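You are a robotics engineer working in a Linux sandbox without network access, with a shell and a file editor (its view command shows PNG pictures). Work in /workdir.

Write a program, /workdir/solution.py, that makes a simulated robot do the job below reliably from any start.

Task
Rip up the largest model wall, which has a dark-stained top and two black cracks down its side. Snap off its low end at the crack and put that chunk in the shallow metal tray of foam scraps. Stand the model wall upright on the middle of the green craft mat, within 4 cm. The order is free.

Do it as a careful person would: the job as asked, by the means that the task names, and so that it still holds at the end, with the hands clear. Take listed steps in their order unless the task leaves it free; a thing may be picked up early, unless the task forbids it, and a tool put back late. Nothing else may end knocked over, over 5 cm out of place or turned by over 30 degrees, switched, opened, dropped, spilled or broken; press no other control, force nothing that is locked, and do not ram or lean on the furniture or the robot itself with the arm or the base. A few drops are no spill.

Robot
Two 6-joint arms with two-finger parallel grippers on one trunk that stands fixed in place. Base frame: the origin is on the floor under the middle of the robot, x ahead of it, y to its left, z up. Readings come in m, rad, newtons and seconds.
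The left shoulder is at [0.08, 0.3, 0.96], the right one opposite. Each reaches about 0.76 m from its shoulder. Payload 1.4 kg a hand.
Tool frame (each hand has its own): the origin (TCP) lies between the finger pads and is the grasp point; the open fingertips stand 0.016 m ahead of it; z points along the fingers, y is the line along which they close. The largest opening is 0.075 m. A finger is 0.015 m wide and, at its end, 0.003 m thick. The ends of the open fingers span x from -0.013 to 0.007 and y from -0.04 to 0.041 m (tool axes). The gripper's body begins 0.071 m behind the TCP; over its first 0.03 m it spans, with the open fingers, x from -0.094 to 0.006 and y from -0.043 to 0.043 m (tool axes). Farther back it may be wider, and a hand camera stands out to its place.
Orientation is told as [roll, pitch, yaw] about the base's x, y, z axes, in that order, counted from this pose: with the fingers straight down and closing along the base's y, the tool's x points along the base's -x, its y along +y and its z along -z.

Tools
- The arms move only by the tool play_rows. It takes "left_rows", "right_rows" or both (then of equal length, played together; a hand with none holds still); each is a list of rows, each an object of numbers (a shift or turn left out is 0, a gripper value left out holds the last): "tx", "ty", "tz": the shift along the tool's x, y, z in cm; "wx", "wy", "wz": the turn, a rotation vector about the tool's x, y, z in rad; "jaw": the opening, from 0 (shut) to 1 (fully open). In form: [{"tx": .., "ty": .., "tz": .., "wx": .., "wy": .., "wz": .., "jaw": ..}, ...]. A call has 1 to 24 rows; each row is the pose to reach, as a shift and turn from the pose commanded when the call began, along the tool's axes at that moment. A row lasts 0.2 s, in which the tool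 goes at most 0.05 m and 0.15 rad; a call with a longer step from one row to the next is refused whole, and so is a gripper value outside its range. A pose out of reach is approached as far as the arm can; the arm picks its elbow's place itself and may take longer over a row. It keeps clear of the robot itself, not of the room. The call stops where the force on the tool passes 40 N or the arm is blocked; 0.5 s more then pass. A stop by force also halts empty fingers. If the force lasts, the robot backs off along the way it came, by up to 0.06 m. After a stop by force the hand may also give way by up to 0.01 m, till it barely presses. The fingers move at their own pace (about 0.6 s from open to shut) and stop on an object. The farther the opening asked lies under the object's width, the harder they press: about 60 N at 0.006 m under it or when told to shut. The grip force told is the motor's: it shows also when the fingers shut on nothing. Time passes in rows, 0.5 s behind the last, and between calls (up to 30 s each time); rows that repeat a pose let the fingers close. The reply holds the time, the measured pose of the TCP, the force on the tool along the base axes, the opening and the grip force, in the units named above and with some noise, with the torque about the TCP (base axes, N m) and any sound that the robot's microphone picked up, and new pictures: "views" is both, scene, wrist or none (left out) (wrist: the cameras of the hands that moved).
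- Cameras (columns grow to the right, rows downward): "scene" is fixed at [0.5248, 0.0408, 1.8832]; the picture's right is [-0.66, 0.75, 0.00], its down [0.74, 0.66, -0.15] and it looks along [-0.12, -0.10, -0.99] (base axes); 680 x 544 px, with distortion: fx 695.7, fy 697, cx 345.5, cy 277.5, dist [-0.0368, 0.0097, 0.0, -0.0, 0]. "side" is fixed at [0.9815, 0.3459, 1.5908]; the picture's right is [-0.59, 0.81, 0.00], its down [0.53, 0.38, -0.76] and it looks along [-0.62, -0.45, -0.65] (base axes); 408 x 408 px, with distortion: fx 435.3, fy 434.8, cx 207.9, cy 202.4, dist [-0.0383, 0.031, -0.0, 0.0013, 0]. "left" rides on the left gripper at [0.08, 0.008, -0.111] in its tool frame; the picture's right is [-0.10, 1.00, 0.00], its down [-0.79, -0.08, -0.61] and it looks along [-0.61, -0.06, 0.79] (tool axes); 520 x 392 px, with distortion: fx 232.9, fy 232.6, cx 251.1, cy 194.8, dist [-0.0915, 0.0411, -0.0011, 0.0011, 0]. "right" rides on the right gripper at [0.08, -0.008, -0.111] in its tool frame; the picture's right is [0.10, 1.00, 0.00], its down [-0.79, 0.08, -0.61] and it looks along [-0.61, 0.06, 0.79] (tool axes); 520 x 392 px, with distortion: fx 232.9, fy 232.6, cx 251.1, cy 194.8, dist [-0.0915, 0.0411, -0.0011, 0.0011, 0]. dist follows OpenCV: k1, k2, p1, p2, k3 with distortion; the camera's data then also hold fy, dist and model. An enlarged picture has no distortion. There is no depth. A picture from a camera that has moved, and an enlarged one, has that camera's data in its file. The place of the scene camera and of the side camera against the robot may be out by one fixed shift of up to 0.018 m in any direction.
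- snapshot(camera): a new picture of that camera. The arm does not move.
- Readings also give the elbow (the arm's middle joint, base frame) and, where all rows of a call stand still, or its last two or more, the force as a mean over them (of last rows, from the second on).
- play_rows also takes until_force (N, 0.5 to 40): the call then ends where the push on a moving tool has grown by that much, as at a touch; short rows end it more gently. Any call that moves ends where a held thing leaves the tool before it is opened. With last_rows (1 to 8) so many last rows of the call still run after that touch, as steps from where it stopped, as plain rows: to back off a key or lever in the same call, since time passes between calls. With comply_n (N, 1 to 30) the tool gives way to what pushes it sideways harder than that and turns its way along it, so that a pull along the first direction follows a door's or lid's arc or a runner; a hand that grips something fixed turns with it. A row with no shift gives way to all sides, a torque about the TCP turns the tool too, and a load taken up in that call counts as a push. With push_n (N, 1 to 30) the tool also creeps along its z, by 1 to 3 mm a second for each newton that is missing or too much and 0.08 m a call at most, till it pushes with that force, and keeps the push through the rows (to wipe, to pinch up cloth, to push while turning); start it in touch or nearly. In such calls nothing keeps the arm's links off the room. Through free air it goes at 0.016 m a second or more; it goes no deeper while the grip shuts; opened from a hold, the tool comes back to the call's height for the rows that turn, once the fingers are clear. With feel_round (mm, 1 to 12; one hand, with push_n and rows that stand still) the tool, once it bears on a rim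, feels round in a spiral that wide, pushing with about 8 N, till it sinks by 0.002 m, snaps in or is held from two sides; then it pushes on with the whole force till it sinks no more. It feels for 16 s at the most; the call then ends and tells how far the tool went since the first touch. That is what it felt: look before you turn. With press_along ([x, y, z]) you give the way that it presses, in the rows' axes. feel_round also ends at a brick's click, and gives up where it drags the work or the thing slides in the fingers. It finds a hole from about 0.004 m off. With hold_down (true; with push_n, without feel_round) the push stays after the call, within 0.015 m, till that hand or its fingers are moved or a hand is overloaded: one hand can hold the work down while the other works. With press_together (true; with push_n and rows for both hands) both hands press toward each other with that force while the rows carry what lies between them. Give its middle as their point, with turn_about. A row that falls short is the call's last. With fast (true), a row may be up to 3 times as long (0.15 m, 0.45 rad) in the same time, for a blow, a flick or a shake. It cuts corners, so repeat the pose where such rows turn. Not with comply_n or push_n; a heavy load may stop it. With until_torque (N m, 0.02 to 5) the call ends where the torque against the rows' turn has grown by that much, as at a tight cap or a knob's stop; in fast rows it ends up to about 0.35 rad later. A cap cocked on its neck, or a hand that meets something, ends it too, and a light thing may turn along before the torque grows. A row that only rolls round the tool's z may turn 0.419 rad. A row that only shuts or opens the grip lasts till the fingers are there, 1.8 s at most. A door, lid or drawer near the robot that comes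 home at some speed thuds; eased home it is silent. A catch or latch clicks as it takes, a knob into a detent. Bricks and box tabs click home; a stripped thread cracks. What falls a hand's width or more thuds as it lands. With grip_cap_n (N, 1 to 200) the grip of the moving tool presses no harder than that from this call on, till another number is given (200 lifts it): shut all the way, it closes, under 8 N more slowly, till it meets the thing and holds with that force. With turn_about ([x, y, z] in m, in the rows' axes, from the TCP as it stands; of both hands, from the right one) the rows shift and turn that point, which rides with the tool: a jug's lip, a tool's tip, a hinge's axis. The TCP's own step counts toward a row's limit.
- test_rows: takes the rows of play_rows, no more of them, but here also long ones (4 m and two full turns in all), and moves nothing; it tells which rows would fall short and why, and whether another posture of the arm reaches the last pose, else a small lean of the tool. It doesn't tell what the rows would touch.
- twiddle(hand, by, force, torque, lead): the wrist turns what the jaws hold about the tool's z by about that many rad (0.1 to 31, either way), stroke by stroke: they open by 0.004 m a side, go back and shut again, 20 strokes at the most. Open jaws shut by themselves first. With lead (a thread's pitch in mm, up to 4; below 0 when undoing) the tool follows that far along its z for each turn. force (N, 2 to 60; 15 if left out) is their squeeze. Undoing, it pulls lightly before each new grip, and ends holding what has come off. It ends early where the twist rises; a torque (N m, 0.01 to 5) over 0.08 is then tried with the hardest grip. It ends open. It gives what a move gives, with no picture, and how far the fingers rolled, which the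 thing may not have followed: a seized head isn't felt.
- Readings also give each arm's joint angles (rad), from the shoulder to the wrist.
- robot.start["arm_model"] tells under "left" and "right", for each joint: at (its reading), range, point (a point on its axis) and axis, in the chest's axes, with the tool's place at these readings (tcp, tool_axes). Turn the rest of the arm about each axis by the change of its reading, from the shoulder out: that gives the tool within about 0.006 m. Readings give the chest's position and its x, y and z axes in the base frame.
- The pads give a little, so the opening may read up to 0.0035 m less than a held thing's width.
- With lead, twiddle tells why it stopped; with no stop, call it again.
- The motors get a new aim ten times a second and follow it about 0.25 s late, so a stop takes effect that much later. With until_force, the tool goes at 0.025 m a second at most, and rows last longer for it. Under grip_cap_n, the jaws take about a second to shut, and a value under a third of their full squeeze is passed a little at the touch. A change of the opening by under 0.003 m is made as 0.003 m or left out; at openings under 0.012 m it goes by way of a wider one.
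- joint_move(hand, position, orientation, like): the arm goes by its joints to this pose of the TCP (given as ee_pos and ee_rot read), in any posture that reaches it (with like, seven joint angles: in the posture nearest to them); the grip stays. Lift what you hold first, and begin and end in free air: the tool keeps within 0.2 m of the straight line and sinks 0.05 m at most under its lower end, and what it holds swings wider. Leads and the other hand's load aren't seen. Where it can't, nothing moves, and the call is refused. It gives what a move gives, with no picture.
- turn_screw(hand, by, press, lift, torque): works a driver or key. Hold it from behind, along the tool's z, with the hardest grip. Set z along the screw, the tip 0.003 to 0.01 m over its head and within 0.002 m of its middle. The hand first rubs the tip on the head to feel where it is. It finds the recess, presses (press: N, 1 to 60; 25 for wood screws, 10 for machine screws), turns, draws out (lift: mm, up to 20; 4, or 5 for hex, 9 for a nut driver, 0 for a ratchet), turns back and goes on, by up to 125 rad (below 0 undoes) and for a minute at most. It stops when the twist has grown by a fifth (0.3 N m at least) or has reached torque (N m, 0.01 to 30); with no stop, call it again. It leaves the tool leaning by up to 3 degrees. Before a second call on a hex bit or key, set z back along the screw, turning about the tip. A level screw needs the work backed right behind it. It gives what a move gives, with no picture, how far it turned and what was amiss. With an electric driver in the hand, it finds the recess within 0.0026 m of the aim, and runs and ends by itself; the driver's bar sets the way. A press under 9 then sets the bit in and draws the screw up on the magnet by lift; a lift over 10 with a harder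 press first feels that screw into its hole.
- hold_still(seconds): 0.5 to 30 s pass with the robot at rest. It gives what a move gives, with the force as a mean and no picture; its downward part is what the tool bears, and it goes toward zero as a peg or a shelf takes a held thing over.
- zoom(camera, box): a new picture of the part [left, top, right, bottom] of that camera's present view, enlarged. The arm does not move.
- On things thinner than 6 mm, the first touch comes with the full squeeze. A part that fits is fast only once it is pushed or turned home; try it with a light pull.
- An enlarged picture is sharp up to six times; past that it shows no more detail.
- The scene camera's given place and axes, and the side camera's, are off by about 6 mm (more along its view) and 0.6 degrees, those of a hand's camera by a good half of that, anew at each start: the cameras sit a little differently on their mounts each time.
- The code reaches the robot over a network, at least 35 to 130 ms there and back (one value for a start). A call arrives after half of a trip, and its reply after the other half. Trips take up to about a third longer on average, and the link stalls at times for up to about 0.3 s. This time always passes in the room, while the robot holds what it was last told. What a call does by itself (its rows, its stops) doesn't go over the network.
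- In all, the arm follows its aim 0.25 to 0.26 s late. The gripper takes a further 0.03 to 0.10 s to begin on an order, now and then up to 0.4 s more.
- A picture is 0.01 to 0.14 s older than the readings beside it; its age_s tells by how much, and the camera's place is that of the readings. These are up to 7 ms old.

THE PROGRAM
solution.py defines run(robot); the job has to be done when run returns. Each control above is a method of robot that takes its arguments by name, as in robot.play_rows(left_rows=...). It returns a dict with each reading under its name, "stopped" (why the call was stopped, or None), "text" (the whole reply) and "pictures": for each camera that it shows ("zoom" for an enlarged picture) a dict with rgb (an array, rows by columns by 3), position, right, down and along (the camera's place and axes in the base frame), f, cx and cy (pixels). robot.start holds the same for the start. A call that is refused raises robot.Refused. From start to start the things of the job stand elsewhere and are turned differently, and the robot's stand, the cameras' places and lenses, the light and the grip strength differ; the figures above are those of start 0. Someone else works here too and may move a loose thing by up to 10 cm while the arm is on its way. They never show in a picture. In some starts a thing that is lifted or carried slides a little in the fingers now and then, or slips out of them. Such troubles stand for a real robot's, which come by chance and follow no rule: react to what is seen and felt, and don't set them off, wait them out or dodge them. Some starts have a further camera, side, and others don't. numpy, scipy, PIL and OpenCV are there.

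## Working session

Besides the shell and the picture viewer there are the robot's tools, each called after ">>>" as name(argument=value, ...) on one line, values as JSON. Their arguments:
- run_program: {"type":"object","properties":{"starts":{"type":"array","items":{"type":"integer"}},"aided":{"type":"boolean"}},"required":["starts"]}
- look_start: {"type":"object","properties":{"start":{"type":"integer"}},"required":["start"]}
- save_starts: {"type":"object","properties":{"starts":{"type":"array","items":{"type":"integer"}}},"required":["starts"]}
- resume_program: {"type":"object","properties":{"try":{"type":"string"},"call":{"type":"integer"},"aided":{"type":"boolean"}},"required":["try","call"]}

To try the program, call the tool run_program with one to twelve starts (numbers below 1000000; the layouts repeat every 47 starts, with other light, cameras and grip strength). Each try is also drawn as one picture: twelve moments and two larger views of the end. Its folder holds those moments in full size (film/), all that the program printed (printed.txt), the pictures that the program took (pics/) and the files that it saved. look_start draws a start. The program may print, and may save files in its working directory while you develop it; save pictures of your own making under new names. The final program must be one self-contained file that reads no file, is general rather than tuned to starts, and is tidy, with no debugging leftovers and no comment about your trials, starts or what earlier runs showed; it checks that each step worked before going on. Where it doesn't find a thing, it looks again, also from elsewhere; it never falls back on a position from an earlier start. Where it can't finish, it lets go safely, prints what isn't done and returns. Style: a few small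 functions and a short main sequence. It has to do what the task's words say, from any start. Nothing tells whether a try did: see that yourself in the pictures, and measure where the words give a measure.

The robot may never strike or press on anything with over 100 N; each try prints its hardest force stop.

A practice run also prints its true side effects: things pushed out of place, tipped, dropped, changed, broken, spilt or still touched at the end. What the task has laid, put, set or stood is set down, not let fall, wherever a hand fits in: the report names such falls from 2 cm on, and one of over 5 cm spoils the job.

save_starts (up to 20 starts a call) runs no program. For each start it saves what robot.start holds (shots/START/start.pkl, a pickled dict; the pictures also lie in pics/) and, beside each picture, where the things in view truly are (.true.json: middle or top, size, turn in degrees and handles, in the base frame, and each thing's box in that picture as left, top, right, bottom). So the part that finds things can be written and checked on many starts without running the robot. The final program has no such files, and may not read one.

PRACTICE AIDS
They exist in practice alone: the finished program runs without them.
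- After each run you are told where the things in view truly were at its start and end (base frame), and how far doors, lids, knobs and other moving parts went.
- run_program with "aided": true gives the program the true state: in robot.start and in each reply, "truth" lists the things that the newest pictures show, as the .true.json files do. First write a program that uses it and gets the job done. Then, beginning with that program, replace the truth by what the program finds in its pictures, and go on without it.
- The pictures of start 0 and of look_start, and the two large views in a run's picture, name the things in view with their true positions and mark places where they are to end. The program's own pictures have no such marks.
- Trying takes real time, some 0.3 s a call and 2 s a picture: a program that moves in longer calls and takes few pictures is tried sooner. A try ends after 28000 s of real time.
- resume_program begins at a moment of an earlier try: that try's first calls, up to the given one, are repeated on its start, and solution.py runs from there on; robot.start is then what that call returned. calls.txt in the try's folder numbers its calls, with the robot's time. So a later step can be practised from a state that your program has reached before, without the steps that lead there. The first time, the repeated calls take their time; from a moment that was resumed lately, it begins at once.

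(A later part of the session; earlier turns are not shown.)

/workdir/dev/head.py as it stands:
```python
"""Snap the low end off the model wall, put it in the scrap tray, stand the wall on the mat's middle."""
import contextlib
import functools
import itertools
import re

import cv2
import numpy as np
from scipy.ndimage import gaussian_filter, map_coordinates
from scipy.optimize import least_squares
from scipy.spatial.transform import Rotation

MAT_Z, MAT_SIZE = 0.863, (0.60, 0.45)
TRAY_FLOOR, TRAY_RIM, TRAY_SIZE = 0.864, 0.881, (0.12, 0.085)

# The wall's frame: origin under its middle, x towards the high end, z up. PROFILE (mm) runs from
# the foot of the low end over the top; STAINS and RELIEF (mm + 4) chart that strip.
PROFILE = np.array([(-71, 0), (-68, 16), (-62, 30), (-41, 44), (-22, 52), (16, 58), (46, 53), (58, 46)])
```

>>> run_program(starts=[141,142,143,144,145,146,147,148,149,150,151,152])

```text
start 141: the program ran to its end; ended at 182 s after 127 calls; force stops 0; side effects: none; picture: runs/075_start141/film.png
truly, at the start (base frame, m): cracked wall end middle [0.461, -0.107, 0.881], turned -20.0 degrees; scrap tray middle [0.518, 0.143, 0.871], turned 83.0 degrees; model wall middle [0.521, -0.131, 0.896], turned -20.0 degrees; middle of the craft mat top [0.612, -0.254, 0.863], turned 90.0 degrees; red paint brush middle [0.409, -0.232, 0.867], turned 91.0 degrees; white paint bottle middle [0.458, 0.308, 0.909], turned 77.0 degrees; black paint bottle middle [0.45, 0.25, 0.909], turned 65.0 degrees; grey paint bottle middle [0.45, 0.366, 0.909], turned 89.0 degrees; lid middle [0.458, 0.308, 0.953], turned 77.0 degrees; lid middle [0.45, 0.25, 0.953], turned 65.0 degrees; lid middle [0.45, 0.366, 0.953], turned 89.0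 degrees; umber paint bottle middle [0.458, 0.424, 0.909], turned 101.0 degrees; lid middle [0.458, 0.424, 0.953], turned 101.0 degrees; ochre paint bottle middle [0.45, 0.482, 0.909], turned 113.0 degrees; lid middle [0.45, 0.482, 0.953], turned 113.0 degrees; foam offcut middle [0.534, 0.181, 0.869], turned -7.0 degrees
truly, at the end (base frame, m): cracked wall end middle [0.511, 0.136, 0.881], turned 50.0 degrees; scrap tray middle [0.518, 0.143, 0.871], turned 83.0 degrees; model wall middle [0.607, -0.24, 0.895], turned 180.0 degrees; middle of the craft mat top [0.612, -0.254, 0.863], turned 90.0 degrees; lid middle [0.45, 0.366, 0.953], turned 89.0 degrees; lid middle [0.458, 0.308, 0.953], turned 77.0 degrees; lid middle [0.458, 0.424, 0.953], turned 101.0 degrees; grey paint bottle middle [0.45, 0.366, 0.909], turned 89.0 degrees; lid middle [0.45, 0.25, 0.953], turned 65.0 degrees; lid middle [0.45, 0.482, 0.953], turned 113.0 degrees; white paint bottle middle [0.458, 0.308, 0.909], turned 77.0 degrees; umber paint bottle middle [0.458, 0.424, 0.909], turned 101.0 degrees; black paint bottle middle [0.45, 0.25, 0.909], turned 65.0 degrees; ochre paint bottle middle [0.45, 0.482, 0.909], turned 113.0 degrees; red paint brush middle [0.409, -0.232, 0.867], turned 91.0 degrees; dryer heat switch middle [0.531, -0.424, 0.902], slid to 0.01 (shut 0.0, open 0.02)
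truly, parts that move: dryer heat switch slides from 0 (shut) to 20 (open) mm: 10 at the start, 10 to 10 on the way, 10 at the end; dryer speed switch slides from 0 (shut) to 20 (open) mm: 0 at the start, 0 to 0 on the way, 0 at the end

start 142: the program ran to its end; ended at 299 s after 227 calls; force stops 0; side effects: none; picture: runs/075_start142/film.png
truly, at the start (base frame, m): cracked wall end middle [0.592, -0.066, 0.88], turned -105.0 degrees; scrap tray middle [0.488, 0.176, 0.871], turned 7.0 degrees; model wall middle [0.575, -0.128, 0.895], turned -105.0 degrees; middle of the craft mat top [0.612, -0.204, 0.863], turned 90.0 degrees; red paint brush middle [0.409, -0.182, 0.867], turned 91.0 degrees; black paint bottle middle [0.45, 0.3, 0.909], turned 65.0 degrees; dryer heat switch middle [0.531, -0.374, 0.902], slid to 0.01 (shut 0.0, open 0.02); lid middle [0.45, 0.3, 0.953], turned 65.0 degrees; white paint bottle middle [0.458, 0.358, 0.909], turned 77.0 degrees; lid middle [0.458, 0.358, 0.953], turned 77.0 degrees; grey paint bottle middle [0.45, 0.416, 0.909], turned 89.0 degrees; foam offcut middle [0.452, 0.181, 0.869], turned -82.0 degrees; dryer speed switch middle [0.537, -0.426, 0.91], slid to 0.0 (shut 0.0, open 0.02); lid middle [0.45, 0.416, 0.953], turned 89.0 degrees; foam offcut middle [0.461, 0.153, 0.869], turned -83.0 degrees; umber paint bottle middle [0.458, 0.474, 0.909], turned 101.0 degrees
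truly, at the end (base frame, m): cracked wall end middle [0.504, 0.177, 0.869], turned 146.0 degrees; scrap tray middle [0.488, 0.176, 0.871], turned 8.0 degrees; model wall middle [0.62, -0.2, 0.895], turned 179.0 degrees; middle of the craft mat top [0.613, -0.204, 0.863], turned 90.0 degrees; lid middle [0.458, 0.358, 0.953], turned 77.0 degrees; lid middle [0.45, 0.3, 0.953], turned 65.0 degrees; lid middle [0.45, 0.416, 0.953], turned 89.0 degrees; white paint bottle middle [0.458, 0.358, 0.909], turned 77.0 degrees; black paint bottle middle [0.45, 0.3, 0.909], turned 65.0 degrees; grey paint bottle middle [0.45, 0.416, 0.909], turned 89.0 degrees; lid middle [0.458, 0.474, 0.953], turned 101.0 degrees; umber paint bottle middle [0.458, 0.474, 0.909], turned 101.0 degrees; lid middle [0.45, 0.532, 0.953], turned 113.0 degrees; ochre paint bottle middle [0.45, 0.532, 0.909], turned 113.0 degrees; dryer heat switch middle [0.531, -0.374, 0.902], slid to 0.01 (shut 0.0, open 0.02); dryer speed switch middle [0.537, -0.426, 0.91], slid to 0.0 (shut 0.0, open 0.02)
truly, parts that move: dryer heat switch slides from 0 (shut) to 20 (open) mm: 10 at the start, 10 to 10 on the way, 10 at the end; dryer speed switch slides from 0 (shut) to 20 (open) mm: 0 at the start, 0 to 0 on the way, 0 at the end
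Trouble: the fingers missed the low end
Trouble: the wall is not where it was

start 143: the program ran to its end; ended at 182 s after 131 calls; force stops 0; side effects: none; picture: runs/075_start143/film.png
truly, at the start (base frame, m): cracked wall end middle [0.556, -0.114, 0.883], turned -85.0 degrees; scrap tray middle [0.533, 0.123, 0.871], turned -9.0 degrees; model wall middle [0.561, -0.178, 0.896], turned -85.0 degrees; middle of the craft mat top [0.612, -0.254, 0.863], turned 90.0 degrees; red paint brush middle [0.409, -0.232, 0.867], turned 91.0 degrees; white paint bottle middle [0.458, 0.308, 0.909], turned 77.0 degrees; black paint bottle middle [0.45, 0.25, 0.909], turned 65.0 degrees; grey paint bottle middle [0.45, 0.366, 0.909], turned 89.0 degrees; lid middle [0.458, 0.308, 0.953], turned 77.0 degrees; lid middle [0.45, 0.25, 0.953], turned 65.0 degrees; lid middle [0.45, 0.366, 0.953], turned 89.0 degrees; umber paint bottle middle [0.458, 0.424, 0.909], turned 101.0 degrees; lid middle [0.458, 0.424, 0.953], turned 101.0 degrees; ochre paint bottle middle [0.45, 0.482, 0.909], turned 113.0 degrees; lid middle [0.45, 0.482, 0.953], turned 113.0 degrees; foam offcut middle [0.499, 0.138, 0.869], turned -99.0 degrees
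truly, at the end (base frame, m): cracked wall end middle [0.524, 0.126, 0.881], turned -6.0 degrees; scrap tray middle [0.534, 0.123, 0.871], turned -9.0 degrees; model wall middle [0.607, -0.255, 0.895], turned 178.0 degrees; middle of the craft mat top [0.612, -0.254, 0.863], turned 90.0 degrees; lid middle [0.45, 0.366, 0.953], turned 89.0 degrees; lid middle [0.458, 0.308, 0.953], turned 77.0 degrees; lid middle [0.458, 0.424, 0.953], turned 101.0 degrees; grey paint bottle middle [0.45, 0.366, 0.909], turned 89.0 degrees; lid middle [0.45, 0.25, 0.953], turned 65.0 degrees; lid middle [0.45, 0.482, 0.953], turned 113.0 degrees; white paint bottle middle [0.458, 0.308, 0.909], turned 77.0 degrees; umber paint bottle middle [0.458, 0.424, 0.909], turned 101.0 degrees; black paint bottle middle [0.45, 0.25, 0.909], turned 65.0 degrees; ochre paint bottle middle [0.45, 0.482, 0.909], turned 113.0 degrees; red paint brush middle [0.409, -0.232, 0.867], turned 91.0 degrees; dryer heat switch middle [0.531, -0.424, 0.902], slid to 0.01 (shut 0.0, open 0.02)
truly, parts that move: dryer speed switch slides from 0 (shut) to 20 (open) mm: 0 at the start, 0 to 0 on the way, 0 at the end; dryer heat switch slides from 0 (shut) to 20 (open) mm: 10 at the start, 10 to 10 on the way, 10 at the end

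start 144: the program ran to its end; ended at 259 s after 181 calls; force stops 0; side effects: wall tipped; picture: runs/075_start144/film.png
truly, at the start (base frame, m): cracked wall end middle [0.448, -0.134, 0.882], turned -8.0 degrees; scrap tray middle [0.485, 0.156, 0.871], turned -179.0 degrees; model wall middle [0.512, -0.144, 0.896], turned -8.0 degrees; middle of the craft mat top [0.562, -0.254, 0.863], turned 90.0 degrees; red paint brush middle [0.359, -0.232, 0.867], turned 91.0 degrees; dryer heat switch middle [0.481, -0.424, 0.902], slid to 0.01 (shut 0.0, open 0.02); lid middle [0.4, 0.482, 0.953], turned 113.0 degrees; craft mat middle [0.562, -0.254, 0.861], turned 90.0 degrees; lid middle [0.408, 0.424, 0.953], turned 101.0 degrees; lid middle [0.4, 0.366, 0.953], turned 89.0 degrees; dryer speed switch middle [0.487, -0.476, 0.91], slid to 0.0 (shut 0.0, open 0.02); ochre paint bottle middle [0.4, 0.482, 0.909], turned 113.0 degrees; umber paint bottle middle [0.408, 0.424, 0.909], turned 101.0 degrees; grey paint bottle middle [0.4, 0.366, 0.909], turned 89.0 degrees; lid middle [0.408, 0.308, 0.953], turned 77.0 degrees; square palette middle [0.498, -0.088, 0.864], turned 90.0 degrees
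truly, at the end (base frame, m): cracked wall end middle [0.499, 0.152, 0.875], turned 3.0 degrees; scrap tray middle [0.485, 0.156, 0.871], turned -179.0 degrees; model wall middle [0.521, -0.201, 0.881], turned -88.0 degrees; middle of the craft mat top [0.562, -0.254, 0.863], turned 90.0 degrees; lid middle [0.4, 0.366, 0.953], turned 89.0 degrees; lid middle [0.408, 0.308, 0.953], turned 77.0 degrees; grey paint bottle middle [0.4, 0.366, 0.909], turned 89.0 degrees; lid middle [0.4, 0.25, 0.953], turned 65.0 degrees; white paint bottle middle [0.408, 0.308, 0.909], turned 77.0 degrees; umber paint bottle middle [0.408, 0.424, 0.909], turned 101.0 degrees; black paint bottle middle [0.4, 0.25, 0.909], turned 65.0 degrees; red paint brush middle [0.359, -0.232, 0.867], turned 91.0 degrees; dryer heat switch middle [0.481, -0.424, 0.902], slid to 0.01 (shut 0.0, open 0.02); dryer speed switch middle [0.487, -0.476, 0.91], slid to 0.0 (shut 0.0, open 0.02); small model wall middle [0.52, 0.28, 0.889], turned -84.0 degrees; brush pot middle [0.425, 0.57, 0.913], turned 90.0 degrees
truly, parts that move: dryer heat switch slides from 0 (shut) to 20 (open) mm: 10 at the start, 10 to 10 on the way, 10 at the end; dryer speed switch slides from 0 (shut) to 20 (open) mm: 0 at the start, 0 to 0 on the way, 0 at the end
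Trouble: stopped in row 17 (right hand): the held thing left the tool; the commanded pose is now the measured one
Trouble: the wall is not where it was
Trouble: stopped in row 6 (right hand): the held thing left the tool; the commanded pose is now the measured one
Trouble: the wall is not in sight
Trouble: the wall is not in sight
Not done: practice cut

start 145: the program ran to its end; ended at 171 s after 124 calls; force stops 0; side effects: none; picture: runs/075_start145/film.png
truly, at the start (base frame, m): cracked wall end middle [0.599, -0.099, 0.88], turned -164.0 degrees; scrap tray middle [0.49, 0.201, 0.871], turned -22.0 degrees; model wall middle [0.537, -0.117, 0.895], turned -164.0 degrees; middle of the craft mat top [0.562, -0.204, 0.863], turned 90.0 degrees; foam offcut middle [0.455, 0.194, 0.869], turned -112.0 degrees; foam offcut middle [0.461, 0.224, 0.869], turned -112.0 degrees; black paint bottle middle [0.4, 0.3, 0.909], turned 65.0 degrees; lid middle [0.4, 0.3, 0.953], turned 65.0 degrees; dryer heat switch middle [0.481, -0.374, 0.902], slid to 0.01 (shut 0.0, open 0.02); red paint brush middle [0.359, -0.182, 0.867], turned 91.0 degrees; white paint bottle middle [0.408, 0.358, 0.909], turned 77.0 degrees; foam offcut middle [0.38, 0.082, 0.861], turned 140.0 degrees; foam offcut middle [0.523, 0.176, 0.869], turned -112.0 degrees; dryer speed switch middle [0.487, -0.426, 0.91], slid to 0.0 (shut 0.0, open 0.02); lid middle [0.408, 0.358, 0.953], turned 77.0 degrees; small model wall middle [0.52, 0.33, 0.889], turned -84.0 degrees
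truly, at the end (base frame, m): cracked wall end middle [0.488, 0.196, 0.881], turned -21.0 degrees; scrap tray middle [0.484, 0.201, 0.871], turned -23.0 degrees; model wall middle [0.561, -0.195, 0.895], turned 179.0 degrees; middle of the craft mat top [0.562, -0.204, 0.863], turned 90.0 degrees; lid middle [0.408, 0.358, 0.953], turned 77.0 degrees; lid middle [0.4, 0.416, 0.953], turned 89.0 degrees; lid middle [0.4, 0.3, 0.953], turned 65.0 degrees; white paint bottle middle [0.408, 0.358, 0.909], turned 77.0 degrees; lid middle [0.408, 0.474, 0.953], turned 101.0 degrees; grey paint bottle middle [0.4, 0.416, 0.909], turned 89.0 degrees; black paint bottle middle [0.4, 0.3, 0.909], turned 65.0 degrees; umber paint bottle middle [0.408, 0.474, 0.909], turned 101.0 degrees; lid middle [0.4, 0.532, 0.953], turned 113.0 degrees; dryer heat switch middle [0.481, -0.374, 0.902], slid to 0.01 (shut 0.0, open 0.02); dryer speed switch middle [0.487, -0.426, 0.91], slid to 0.0 (shut 0.0, open 0.02); ochre paint bottle middle [0.4, 0.532, 0.909], turned 113.0 degrees
truly, parts that move: dryer heat switch slides from 0 (shut) to 20 (open) mm: 10 at the start, 10 to 10 on the way, 10 at the end; dryer speed switch slides from 0 (shut) to 20 (open) mm: 0 at the start, 0 to 0 on the way, 0 at the end

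start 146: the program ran to its end; ended at 209 s after 145 calls; force stops 0; side effects: none; picture: runs/075_start146/film.png
truly, at the start (base frame, m): cracked wall end middle [0.367, -0.004, 0.88], turned 3.0 degrees; scrap tray middle [0.52, 0.23, 0.871], turned 180.0 degrees; model wall middle [0.431, -0.001, 0.895], turned 3.0 degrees; middle of the craft mat top [0.612, -0.154, 0.863], turned 90.0 degrees; dryer heat switch middle [0.531, -0.324, 0.902], slid to 0.01 (shut 0.0, open 0.02); black paint bottle middle [0.45, 0.35, 0.909], turned 65.0 degrees; dryer speed switch middle [0.537, -0.376, 0.91], slid to 0.0 (shut 0.0, open 0.02); lid middle [0.45, 0.35, 0.953], turned 65.0 degrees; red paint brush middle [0.409, -0.132, 0.867], turned 91.0 degrees; foam offcut middle [0.48, 0.241, 0.869], turned 90.0 degrees; white paint bottle middle [0.458, 0.408, 0.909], turned 77.0 degrees; lid middle [0.458, 0.408, 0.953], turned 77.0 degrees; hair dryer middle [0.587, -0.369, 0.9], turned 6.0 degrees; grey paint bottle middle [0.45, 0.466, 0.909], turned 89.0 degrees; lid middle [0.45, 0.466, 0.953], turned 89.0 degrees; foam offcut middle [0.55, 0.25, 0.869], turned 90.0 degrees
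truly, at the end (base frame, m): cracked wall end middle [0.515, 0.228, 0.881], turned -1.0 degrees; scrap tray middle [0.522, 0.23, 0.871], turned -180.0 degrees; model wall middle [0.613, -0.137, 0.895], turned 178.0 degrees; middle of the craft mat top [0.612, -0.154, 0.863], turned 90.0 degrees; lid middle [0.45, 0.35, 0.953], turned 65.0 degrees; lid middle [0.458, 0.408, 0.953], turned 77.0 degrees; lid middle [0.45, 0.466, 0.953], turned 89.0 degrees; black paint bottle middle [0.45, 0.35, 0.909], turned 65.0 degrees; white paint bottle middle [0.458, 0.408, 0.909], turned 77.0 degrees; grey paint bottle middle [0.45, 0.466, 0.909], turned 89.0 degrees; lid middle [0.458, 0.524, 0.953], turned 101.0 degrees; umber paint bottle middle [0.458, 0.524, 0.909], turned 101.0 degrees; dryer speed switch middle [0.537, -0.376, 0.91], slid to 0.0 (shut 0.0, open 0.02); dryer heat switch middle [0.531, -0.324, 0.902], slid to 0.01 (shut 0.0, open 0.02); lid middle [0.45, 0.582, 0.953], turned 113.0 degrees; foam offcut middle [0.483, 0.24, 0.869], turned 90.0 degrees
truly, parts that move: dryer heat switch slides from 0 (shut) to 20 (open) mm: 10 at the start, 10 to 10 on the way, 10 at the end; dryer speed switch slides from 0 (shut) to 20 (open) mm: 0 at the start, 0 to 0 on the way, 0 at the end

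start 147: the program ran to its end; ended at 196 s after 139 calls; force stops 0; side effects: none; picture: runs/075_start147/film.png
truly, at the start (base frame, m): cracked wall end middle [0.432, -0.046, 0.88], turned 170.0 degrees; scrap tray middle [0.474, 0.175, 0.871], turned -11.0 degrees; model wall middle [0.369, -0.035, 0.895], turned 170.0 degrees; middle of the craft mat top [0.562, -0.204, 0.863], turned 90.0 degrees; foam offcut middle [0.441, 0.192, 0.869], turned -101.0 degrees; black paint bottle middle [0.4, 0.3, 0.909], turned 65.0 degrees; foam offcut middle [0.441, 0.161, 0.869], turned -101.0 degrees; lid middle [0.4, 0.3, 0.953], turned 65.0 degrees; dryer heat switch middle [0.481, -0.374, 0.902], slid to 0.01 (shut 0.0, open 0.02); red paint brush middle [0.359, -0.182, 0.867], turned 91.0 degrees; white paint bottle middle [0.408, 0.358, 0.909], turned 77.0 degrees; foam offcut middle [0.511, 0.157, 0.869], turned -101.0 degrees; foam offcut middle [0.38, 0.082, 0.861], turned 140.0 degrees; lid middle [0.408, 0.358, 0.953], turned 77.0 degrees; dryer speed switch middle [0.487, -0.426, 0.91], slid to 0.0 (shut 0.0, open 0.02); small model wall middle [0.52, 0.33, 0.889], turned -84.0 degrees
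truly, at the end (base frame, m): cracked wall end middle [0.479, 0.179, 0.881], turned -5.0 degrees; scrap tray middle [0.474, 0.175, 0.871], turned -11.0 degrees; model wall middle [0.565, -0.194, 0.895], turned 177.0 degrees; middle of the craft mat top [0.562, -0.204, 0.863], turned 90.0 degrees; lid middle [0.408, 0.358, 0.953], turned 77.0 degrees; lid middle [0.4, 0.3, 0.953], turned 65.0 degrees; lid middle [0.4, 0.416, 0.953], turned 89.0 degrees; white paint bottle middle [0.408, 0.358, 0.909], turned 77.0 degrees; black paint bottle middle [0.4, 0.3, 0.909], turned 65.0 degrees; grey paint bottle middle [0.4, 0.416, 0.909], turned 89.0 degrees; lid middle [0.408, 0.474, 0.953], turned 101.0 degrees; umber paint bottle middle [0.408, 0.474, 0.909], turned 101.0 degrees; lid middle [0.4, 0.532, 0.953], turned 113.0 degrees; dryer heat switch middle [0.481, -0.374, 0.902], slid to 0.01 (shut 0.0, open 0.02); dryer speed switch middle [0.487, -0.426, 0.91], slid to 0.0 (shut 0.0, open 0.02); ochre paint bottle middle [0.4, 0.532, 0.909], turned 113.0 degrees
truly, parts that move: dryer heat switch slides from 0 (shut) to 20 (open) mm: 10 at the start, 10 to 10 on the way, 10 at the end; dryer speed switch slides from 0 (shut) to 20 (open) mm: 0 at the start, 0 to 0 on the way, 0 at the end
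Trouble: the wall is not where it was

start 148: the program ran to its end; ended at 244 s after 166 calls; force stops 0; side effects: none; picture: runs/075_start148/film.png
truly, at the start (base frame, m): cracked wall end middle [0.607, -0.113, 0.88], turned -168.0 degrees; scrap tray middle [0.585, 0.242, 0.871], turned 6.0 degrees; model wall middle [0.544, -0.125, 0.895], turned -168.0 degrees; middle of the craft mat top [0.662, -0.154, 0.863], turned 90.0 degrees; dryer heat switch middle [0.581, -0.324, 0.902], slid to 0.01 (shut 0.0, open 0.02); red paint brush middle [0.459, -0.132, 0.867], turned 91.0 degrees; black paint bottle middle [0.5, 0.35, 0.909], turned 65.0 degrees; dryer speed switch middle [0.587, -0.376, 0.91], slid to 0.0 (shut 0.0, open 0.02); lid middle [0.5, 0.35, 0.953], turned 65.0 degrees; white paint bottle middle [0.508, 0.408, 0.909], turned 77.0 degrees; lid middle [0.508, 0.408, 0.953], turned 77.0 degrees; foam offcut middle [0.549, 0.248, 0.869], turned -84.0 degrees; grey paint bottle middle [0.5, 0.466, 0.909], turned 89.0 degrees; hair dryer middle [0.637, -0.369, 0.9], turned 6.0 degrees; lid middle [0.5, 0.466, 0.953], turned 89.0 degrees; foam offcut middle [0.557, 0.219, 0.869], turned -84.0 degrees
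truly, at the end (base frame, m): cracked wall end middle [0.578, 0.24, 0.881], turned 1.0 degrees; scrap tray middle [0.585, 0.242, 0.871], turned 6.0 degrees; model wall middle [0.676, -0.147, 0.895], turned 180.0 degrees; middle of the craft mat top [0.662, -0.154, 0.863], turned 90.0 degrees; lid middle [0.5, 0.35, 0.953], turned 65.0 degrees; black paint bottle middle [0.5, 0.35, 0.909], turned 65.0 degrees; dryer heat switch middle [0.514, -0.415, 0.902], slid to 0.01 (shut 0.0, open 0.02); white paint bottle middle [0.508, 0.408, 0.909], turned 77.0 degrees; dryer speed switch middle [0.559, -0.442, 0.91], slid to 0.0 (shut 0.0, open 0.02); red paint brush middle [0.459, -0.132, 0.867], turned 91.0 degrees; foam offcut middle [0.549, 0.248, 0.869], turned -84.0 degrees; foam offcut middle [0.554, 0.22, 0.869], turned -86.0 degrees; hair dryer middle [0.583, -0.398, 0.9], turned 59.0 degrees; small model wall middle [0.62, 0.38, 0.889], turned -84.0 degrees; foam offcut middle [0.626, 0.235, 0.869], turned -84.0 degrees; long palette middle [0.543, 0.084, 0.864], turned 90.0 degrees
truly, parts that move: dryer heat switch slides from 0 (shut) to 20 (open) mm: 10 at the start, 10 to 10 on the way, 10 at the end; dryer speed switch slides from 0 (shut) to 20 (open) mm: 0 at the start, 0 to 0 on the way, 0 at the end

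start 149: the program ran to its end; ended at 182 s after 130 calls; force stops 0; side effects: none; picture: runs/075_start149/film.png
truly, at the start (base frame, m): cracked wall end middle [0.528, -0.005, 0.88], turned -77.0 degrees; scrap tray middle [0.523, 0.24, 0.871], turned -75.0 degrees; model wall middle [0.543, -0.067, 0.895], turned -77.0 degrees; middle of the craft mat top [0.662, -0.154, 0.863], turned 90.0 degrees; red paint brush middle [0.459, -0.132, 0.867], turned 91.0 degrees; dryer heat switch middle [0.581, -0.324, 0.902], slid to 0.01 (shut 0.0, open 0.02); foam offcut middle [0.496, 0.264, 0.869], turned -165.0 degrees; black paint bottle middle [0.5, 0.35, 0.909], turned 65.0 degrees; dryer speed switch middle [0.587, -0.376, 0.91], slid to 0.0 (shut 0.0, open 0.02); lid middle [0.5, 0.35, 0.953], turned 65.0 degrees; foam offcut middle [0.524, 0.277, 0.869], turned -165.0 degrees; white paint bottle middle [0.508, 0.408, 0.909], turned 77.0 degrees; foam offcut middle [0.523, 0.199, 0.869], turned -165.0 degrees; lid middle [0.508, 0.408, 0.953], turned 77.0 degrees; grey paint bottle middle [0.5, 0.466, 0.909], turned 89.0 degrees; hair dryer middle [0.637, -0.369, 0.9], turned 6.0 degrees
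truly, at the end (base frame, m): cracked wall end middle [0.521, 0.23, 0.881], turned 70.0 degrees; scrap tray middle [0.523, 0.24, 0.871], turned -75.0 degrees; model wall middle [0.66, -0.146, 0.895], turned -179.0 degrees; middle of the craft mat top [0.662, -0.154, 0.863], turned 90.0 degrees; lid middle [0.5, 0.35, 0.953], turned 65.0 degrees; lid middle [0.508, 0.408, 0.953], turned 77.0 degrees; black paint bottle middle [0.5, 0.35, 0.909], turned 65.0 degrees; lid middle [0.5, 0.466, 0.953], turned 89.0 degrees; white paint bottle middle [0.508, 0.408, 0.909], turned 77.0 degrees; grey paint bottle middle [0.5, 0.466, 0.909], turned 89.0 degrees; foam offcut middle [0.496, 0.264, 0.869], turned -165.0 degrees; lid middle [0.508, 0.524, 0.953], turned 101.0 degrees; foam offcut middle [0.524, 0.277, 0.869], turned -165.0 degrees; umber paint bottle middle [0.508, 0.524, 0.909], turned 101.0 degrees; lid middle [0.5, 0.582, 0.953], turned 113.0 degrees; dryer speed switch middle [0.587, -0.376, 0.91], slid to 0.0 (shut 0.0, open 0.02)
truly, parts that move: dryer heat switch slides from 0 (shut) to 20 (open) mm: 10 at the start, 10 to 10 on the way, 10 at the end; dryer speed switch slides from 0 (shut) to 20 (open) mm: 0 at the start, 0 to 0 on the way, 0 at the end

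start 150: the program ran to its end; ended at 205 s after 151 calls; force stops 0; side effects: none; picture: runs/075_start150/film.png
truly, at the start (base frame, m): cracked wall end middle [0.565, -0.118, 0.88], turned 166.0 degrees; scrap tray middle [0.566, 0.191, 0.871], turned 167.0 degrees; model wall middle [0.503, -0.102, 0.895], turned 166.0 degrees; middle of the craft mat top [0.612, -0.204, 0.863], turned 90.0 degrees; red paint brush middle [0.409, -0.182, 0.867], turned 91.0 degrees; black paint bottle middle [0.45, 0.3, 0.909], turned 65.0 degrees; dryer heat switch middle [0.531, -0.374, 0.902], slid to 0.01 (shut 0.0, open 0.02); lid middle [0.45, 0.3, 0.953], turned 65.0 degrees; white paint bottle middle [0.458, 0.358, 0.909], turned 77.0 degrees; lid middle [0.458, 0.358, 0.953], turned 77.0 degrees; grey paint bottle middle [0.45, 0.416, 0.909], turned 89.0 degrees; dryer speed switch middle [0.537, -0.426, 0.91], slid to 0.0 (shut 0.0, open 0.02); lid middle [0.45, 0.416, 0.953], turned 89.0 degrees; umber paint bottle middle [0.458, 0.474, 0.909], turned 101.0 degrees; craft mat middle [0.612, -0.204, 0.861], turned 90.0 degrees; lid middle [0.458, 0.474, 0.953], turned 101.0 degrees
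truly, at the end (base frame, m): cracked wall end middle [0.559, 0.192, 0.869], turned -51.0 degrees; scrap tray middle [0.568, 0.19, 0.871], turned 167.0 degrees; model wall middle [0.605, -0.192, 0.895], turned 179.0 degrees; middle of the craft mat top [0.612, -0.204, 0.863], turned 90.0 degrees; lid middle [0.458, 0.358, 0.953], turned 77.0 degrees; lid middle [0.45, 0.416, 0.953], turned 89.0 degrees; lid middle [0.45, 0.3, 0.953], turned 65.0 degrees; white paint bottle middle [0.458, 0.358, 0.909], turned 77.0 degrees; grey paint bottle middle [0.45, 0.416, 0.909], turned 89.0 degrees; black paint bottle middle [0.45, 0.3, 0.909], turned 65.0 degrees; lid middle [0.458, 0.474, 0.953], turned 101.0 degrees; umber paint bottle middle [0.458, 0.474, 0.909], turned 101.0 degrees; lid middle [0.45, 0.532, 0.953], turned 113.0 degrees; ochre paint bottle middle [0.45, 0.532, 0.909], turned 113.0 degrees; dryer heat switch middle [0.531, -0.374, 0.902], slid to 0.01 (shut 0.0, open 0.02); red paint brush middle [0.409, -0.182, 0.867], turned 91.0 degrees
truly, parts that move: dryer heat switch slides from 0 (shut) to 20 (open) mm: 10 at the start, 10 to 10 on the way, 10 at the end; dryer speed switch slides from 0 (shut) to 20 (open) mm: 0 at the start, 0 to 0 on the way, 0 at the end
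Trouble: stopped in row 5 (left hand): the held thing left the tool; the commanded pose is now the measured one

start 151: the program ran to its end; ended at 270 s after 175 calls; force stops 0; side effects: wash card was pushed out of place; picture: runs/075_start151/film.png
truly, at the start (base frame, m): cracked wall end middle [0.522, -0.094, 0.88], turned 10.0 degrees; scrap tray middle [0.609, 0.253, 0.871], turned -87.0 degrees; model wall middle [0.585, -0.083, 0.895], turned 10.0 degrees; middle of the craft mat top [0.662, -0.154, 0.863], turned 90.0 degrees; dryer heat switch middle [0.581, -0.324, 0.902], slid to 0.01 (shut 0.0, open 0.02); red paint brush middle [0.459, -0.132, 0.867], turned 91.0 degrees; black paint bottle middle [0.5, 0.35, 0.909], turned 65.0 degrees; dryer speed switch middle [0.587, -0.376, 0.91], slid to 0.0 (shut 0.0, open 0.02); lid middle [0.5, 0.35, 0.953], turned 65.0 degrees; white paint bottle middle [0.508, 0.408, 0.909], turned 77.0 degrees; lid middle [0.508, 0.408, 0.953], turned 77.0 degrees; hair dryer middle [0.637, -0.369, 0.9], turned 6.0 degrees; grey paint bottle middle [0.5, 0.466, 0.909], turned 89.0 degrees; lid middle [0.5, 0.466, 0.953], turned 89.0 degrees; foam offcut middle [0.588, 0.282, 0.869], turned -177.0 degrees; craft mat middle [0.662, -0.154, 0.861], turned 90.0 degrees
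truly, at the end (base frame, m): cracked wall end middle [0.598, 0.245, 0.881], turned -38.0 degrees; scrap tray middle [0.609, 0.253, 0.871], turned -87.0 degrees; model wall middle [0.665, -0.14, 0.895], turned 178.0 degrees; middle of the craft mat top [0.662, -0.154, 0.863], turned 90.0 degrees; lid middle [0.5, 0.35, 0.953], turned 65.0 degrees; lid middle [0.508, 0.408, 0.953], turned 77.0 degrees; lid middle [0.5, 0.466, 0.953], turned 89.0 degrees; black paint bottle middle [0.5, 0.35, 0.909], turned 65.0 degrees; white paint bottle middle [0.508, 0.408, 0.909], turned 77.0 degrees; grey paint bottle middle [0.5, 0.466, 0.909], turned 89.0 degrees; lid middle [0.508, 0.524, 0.953], turned 101.0 degrees; umber paint bottle middle [0.508, 0.524, 0.909], turned 101.0 degrees; lid middle [0.5, 0.582, 0.953], turned 113.0 degrees; dryer heat switch middle [0.581, -0.324, 0.902], slid to 0.01 (shut 0.0, open 0.02); dryer speed switch middle [0.587, -0.376, 0.91], slid to 0.0 (shut 0.0, open 0.02); ochre paint bottle middle [0.5, 0.582, 0.909], turned 113.0 degrees
truly, parts that move: dryer heat switch slides from 0 (shut) to 20 (open) mm: 10 at the start, 10 to 10 on the way, 10 at the end; dryer speed switch slides from 0 (shut) to 20 (open) mm: 0 at the start, 0 to 0 on the way, 0 at the end
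Trouble: the low end did not come away
Trouble: the wall is not where it was
Trouble: the wall is not where it was

start 152: the program ran to its end; ended at 216 s after 155 calls; force stops 0; side effects: none; picture: runs/075_start152/film.png
truly, at the start (base frame, m): cracked wall end middle [0.597, -0.09, 0.88], turned -60.0 degrees; scrap tray middle [0.546, 0.197, 0.871], turned -178.0 degrees; model wall middle [0.629, -0.146, 0.895], turned -60.0 degrees; middle of the craft mat top [0.612, -0.204, 0.863], turned 90.0 degrees; red paint brush middle [0.409, -0.182, 0.867], turned 91.0 degrees; black paint bottle middle [0.45, 0.3, 0.909], turned 65.0 degrees; dryer heat switch middle [0.531, -0.374, 0.902], slid to 0.01 (shut 0.0, open 0.02); lid middle [0.45, 0.3, 0.953], turned 65.0 degrees; white paint bottle middle [0.458, 0.358, 0.909], turned 77.0 degrees; lid middle [0.458, 0.358, 0.953], turned 77.0 degrees; grey paint bottle middle [0.45, 0.416, 0.909], turned 89.0 degrees; dryer speed switch middle [0.537, -0.426, 0.91], slid to 0.0 (shut 0.0, open 0.02); lid middle [0.45, 0.416, 0.953], turned 89.0 degrees; foam offcut middle [0.506, 0.207, 0.869], turned 92.0 degrees; umber paint bottle middle [0.458, 0.474, 0.909], turned 101.0 degrees; craft mat middle [0.612, -0.204, 0.861], turned 90.0 degrees
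truly, at the end (base frame, m): cracked wall end middle [0.536, 0.197, 0.881], turned 1.0 degrees; scrap tray middle [0.546, 0.197, 0.871], turned -178.0 degrees; model wall middle [0.617, -0.189, 0.895], turned 177.0 degrees; lid middle [0.458, 0.358, 0.953], turned 77.0 degrees; lid middle [0.45, 0.416, 0.953], turned 89.0 degrees; lid middle [0.45, 0.3, 0.953], turned 65.0 degrees; white paint bottle middle [0.458, 0.358, 0.909], turned 77.0 degrees; grey paint bottle middle [0.45, 0.416, 0.909], turned 89.0 degrees; black paint bottle middle [0.45, 0.3, 0.909], turned 65.0 degrees; lid middle [0.458, 0.474, 0.953], turned 101.0 degrees; umber paint bottle middle [0.458, 0.474, 0.909], turned 101.0 degrees; lid middle [0.45, 0.532, 0.953], turned 113.0 degrees; ochre paint bottle middle [0.45, 0.532, 0.909], turned 113.0 degrees; dryer heat switch middle [0.531, -0.374, 0.902], slid to 0.01 (shut 0.0, open 0.02); dryer speed switch middle [0.537, -0.426, 0.91], slid to 0.0 (shut 0.0, open 0.02); red paint brush middle [0.409, -0.182, 0.867], turned 91.0 degrees
truly, parts that move: dryer heat switch slides from 0 (shut) to 20 (open) mm: 10 at the start, 10 to 10 on the way, 10 at the end; dryer speed switch slides from 0 (shut) to 20 (open) mm: 0 at the start, 0 to 0 on the way, 0 at the end
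```

```bash
cd /workdir && wc -l dev/job11.py dev/body.py dev/head.py && ls runs | tail -20
```

```text
  390 dev/job11.py
  454 dev/body.py
   18 dev/head.py
  862 total
073_start137
074_start126
074_start132
074_start135
074_start137
074_start138
074_start139
074_start140
075_start141
075_start142
075_start143
075_start144
075_start145
075_start146
075_start147
075_start148
075_start149
075_start150
075_start151
075_start152
```

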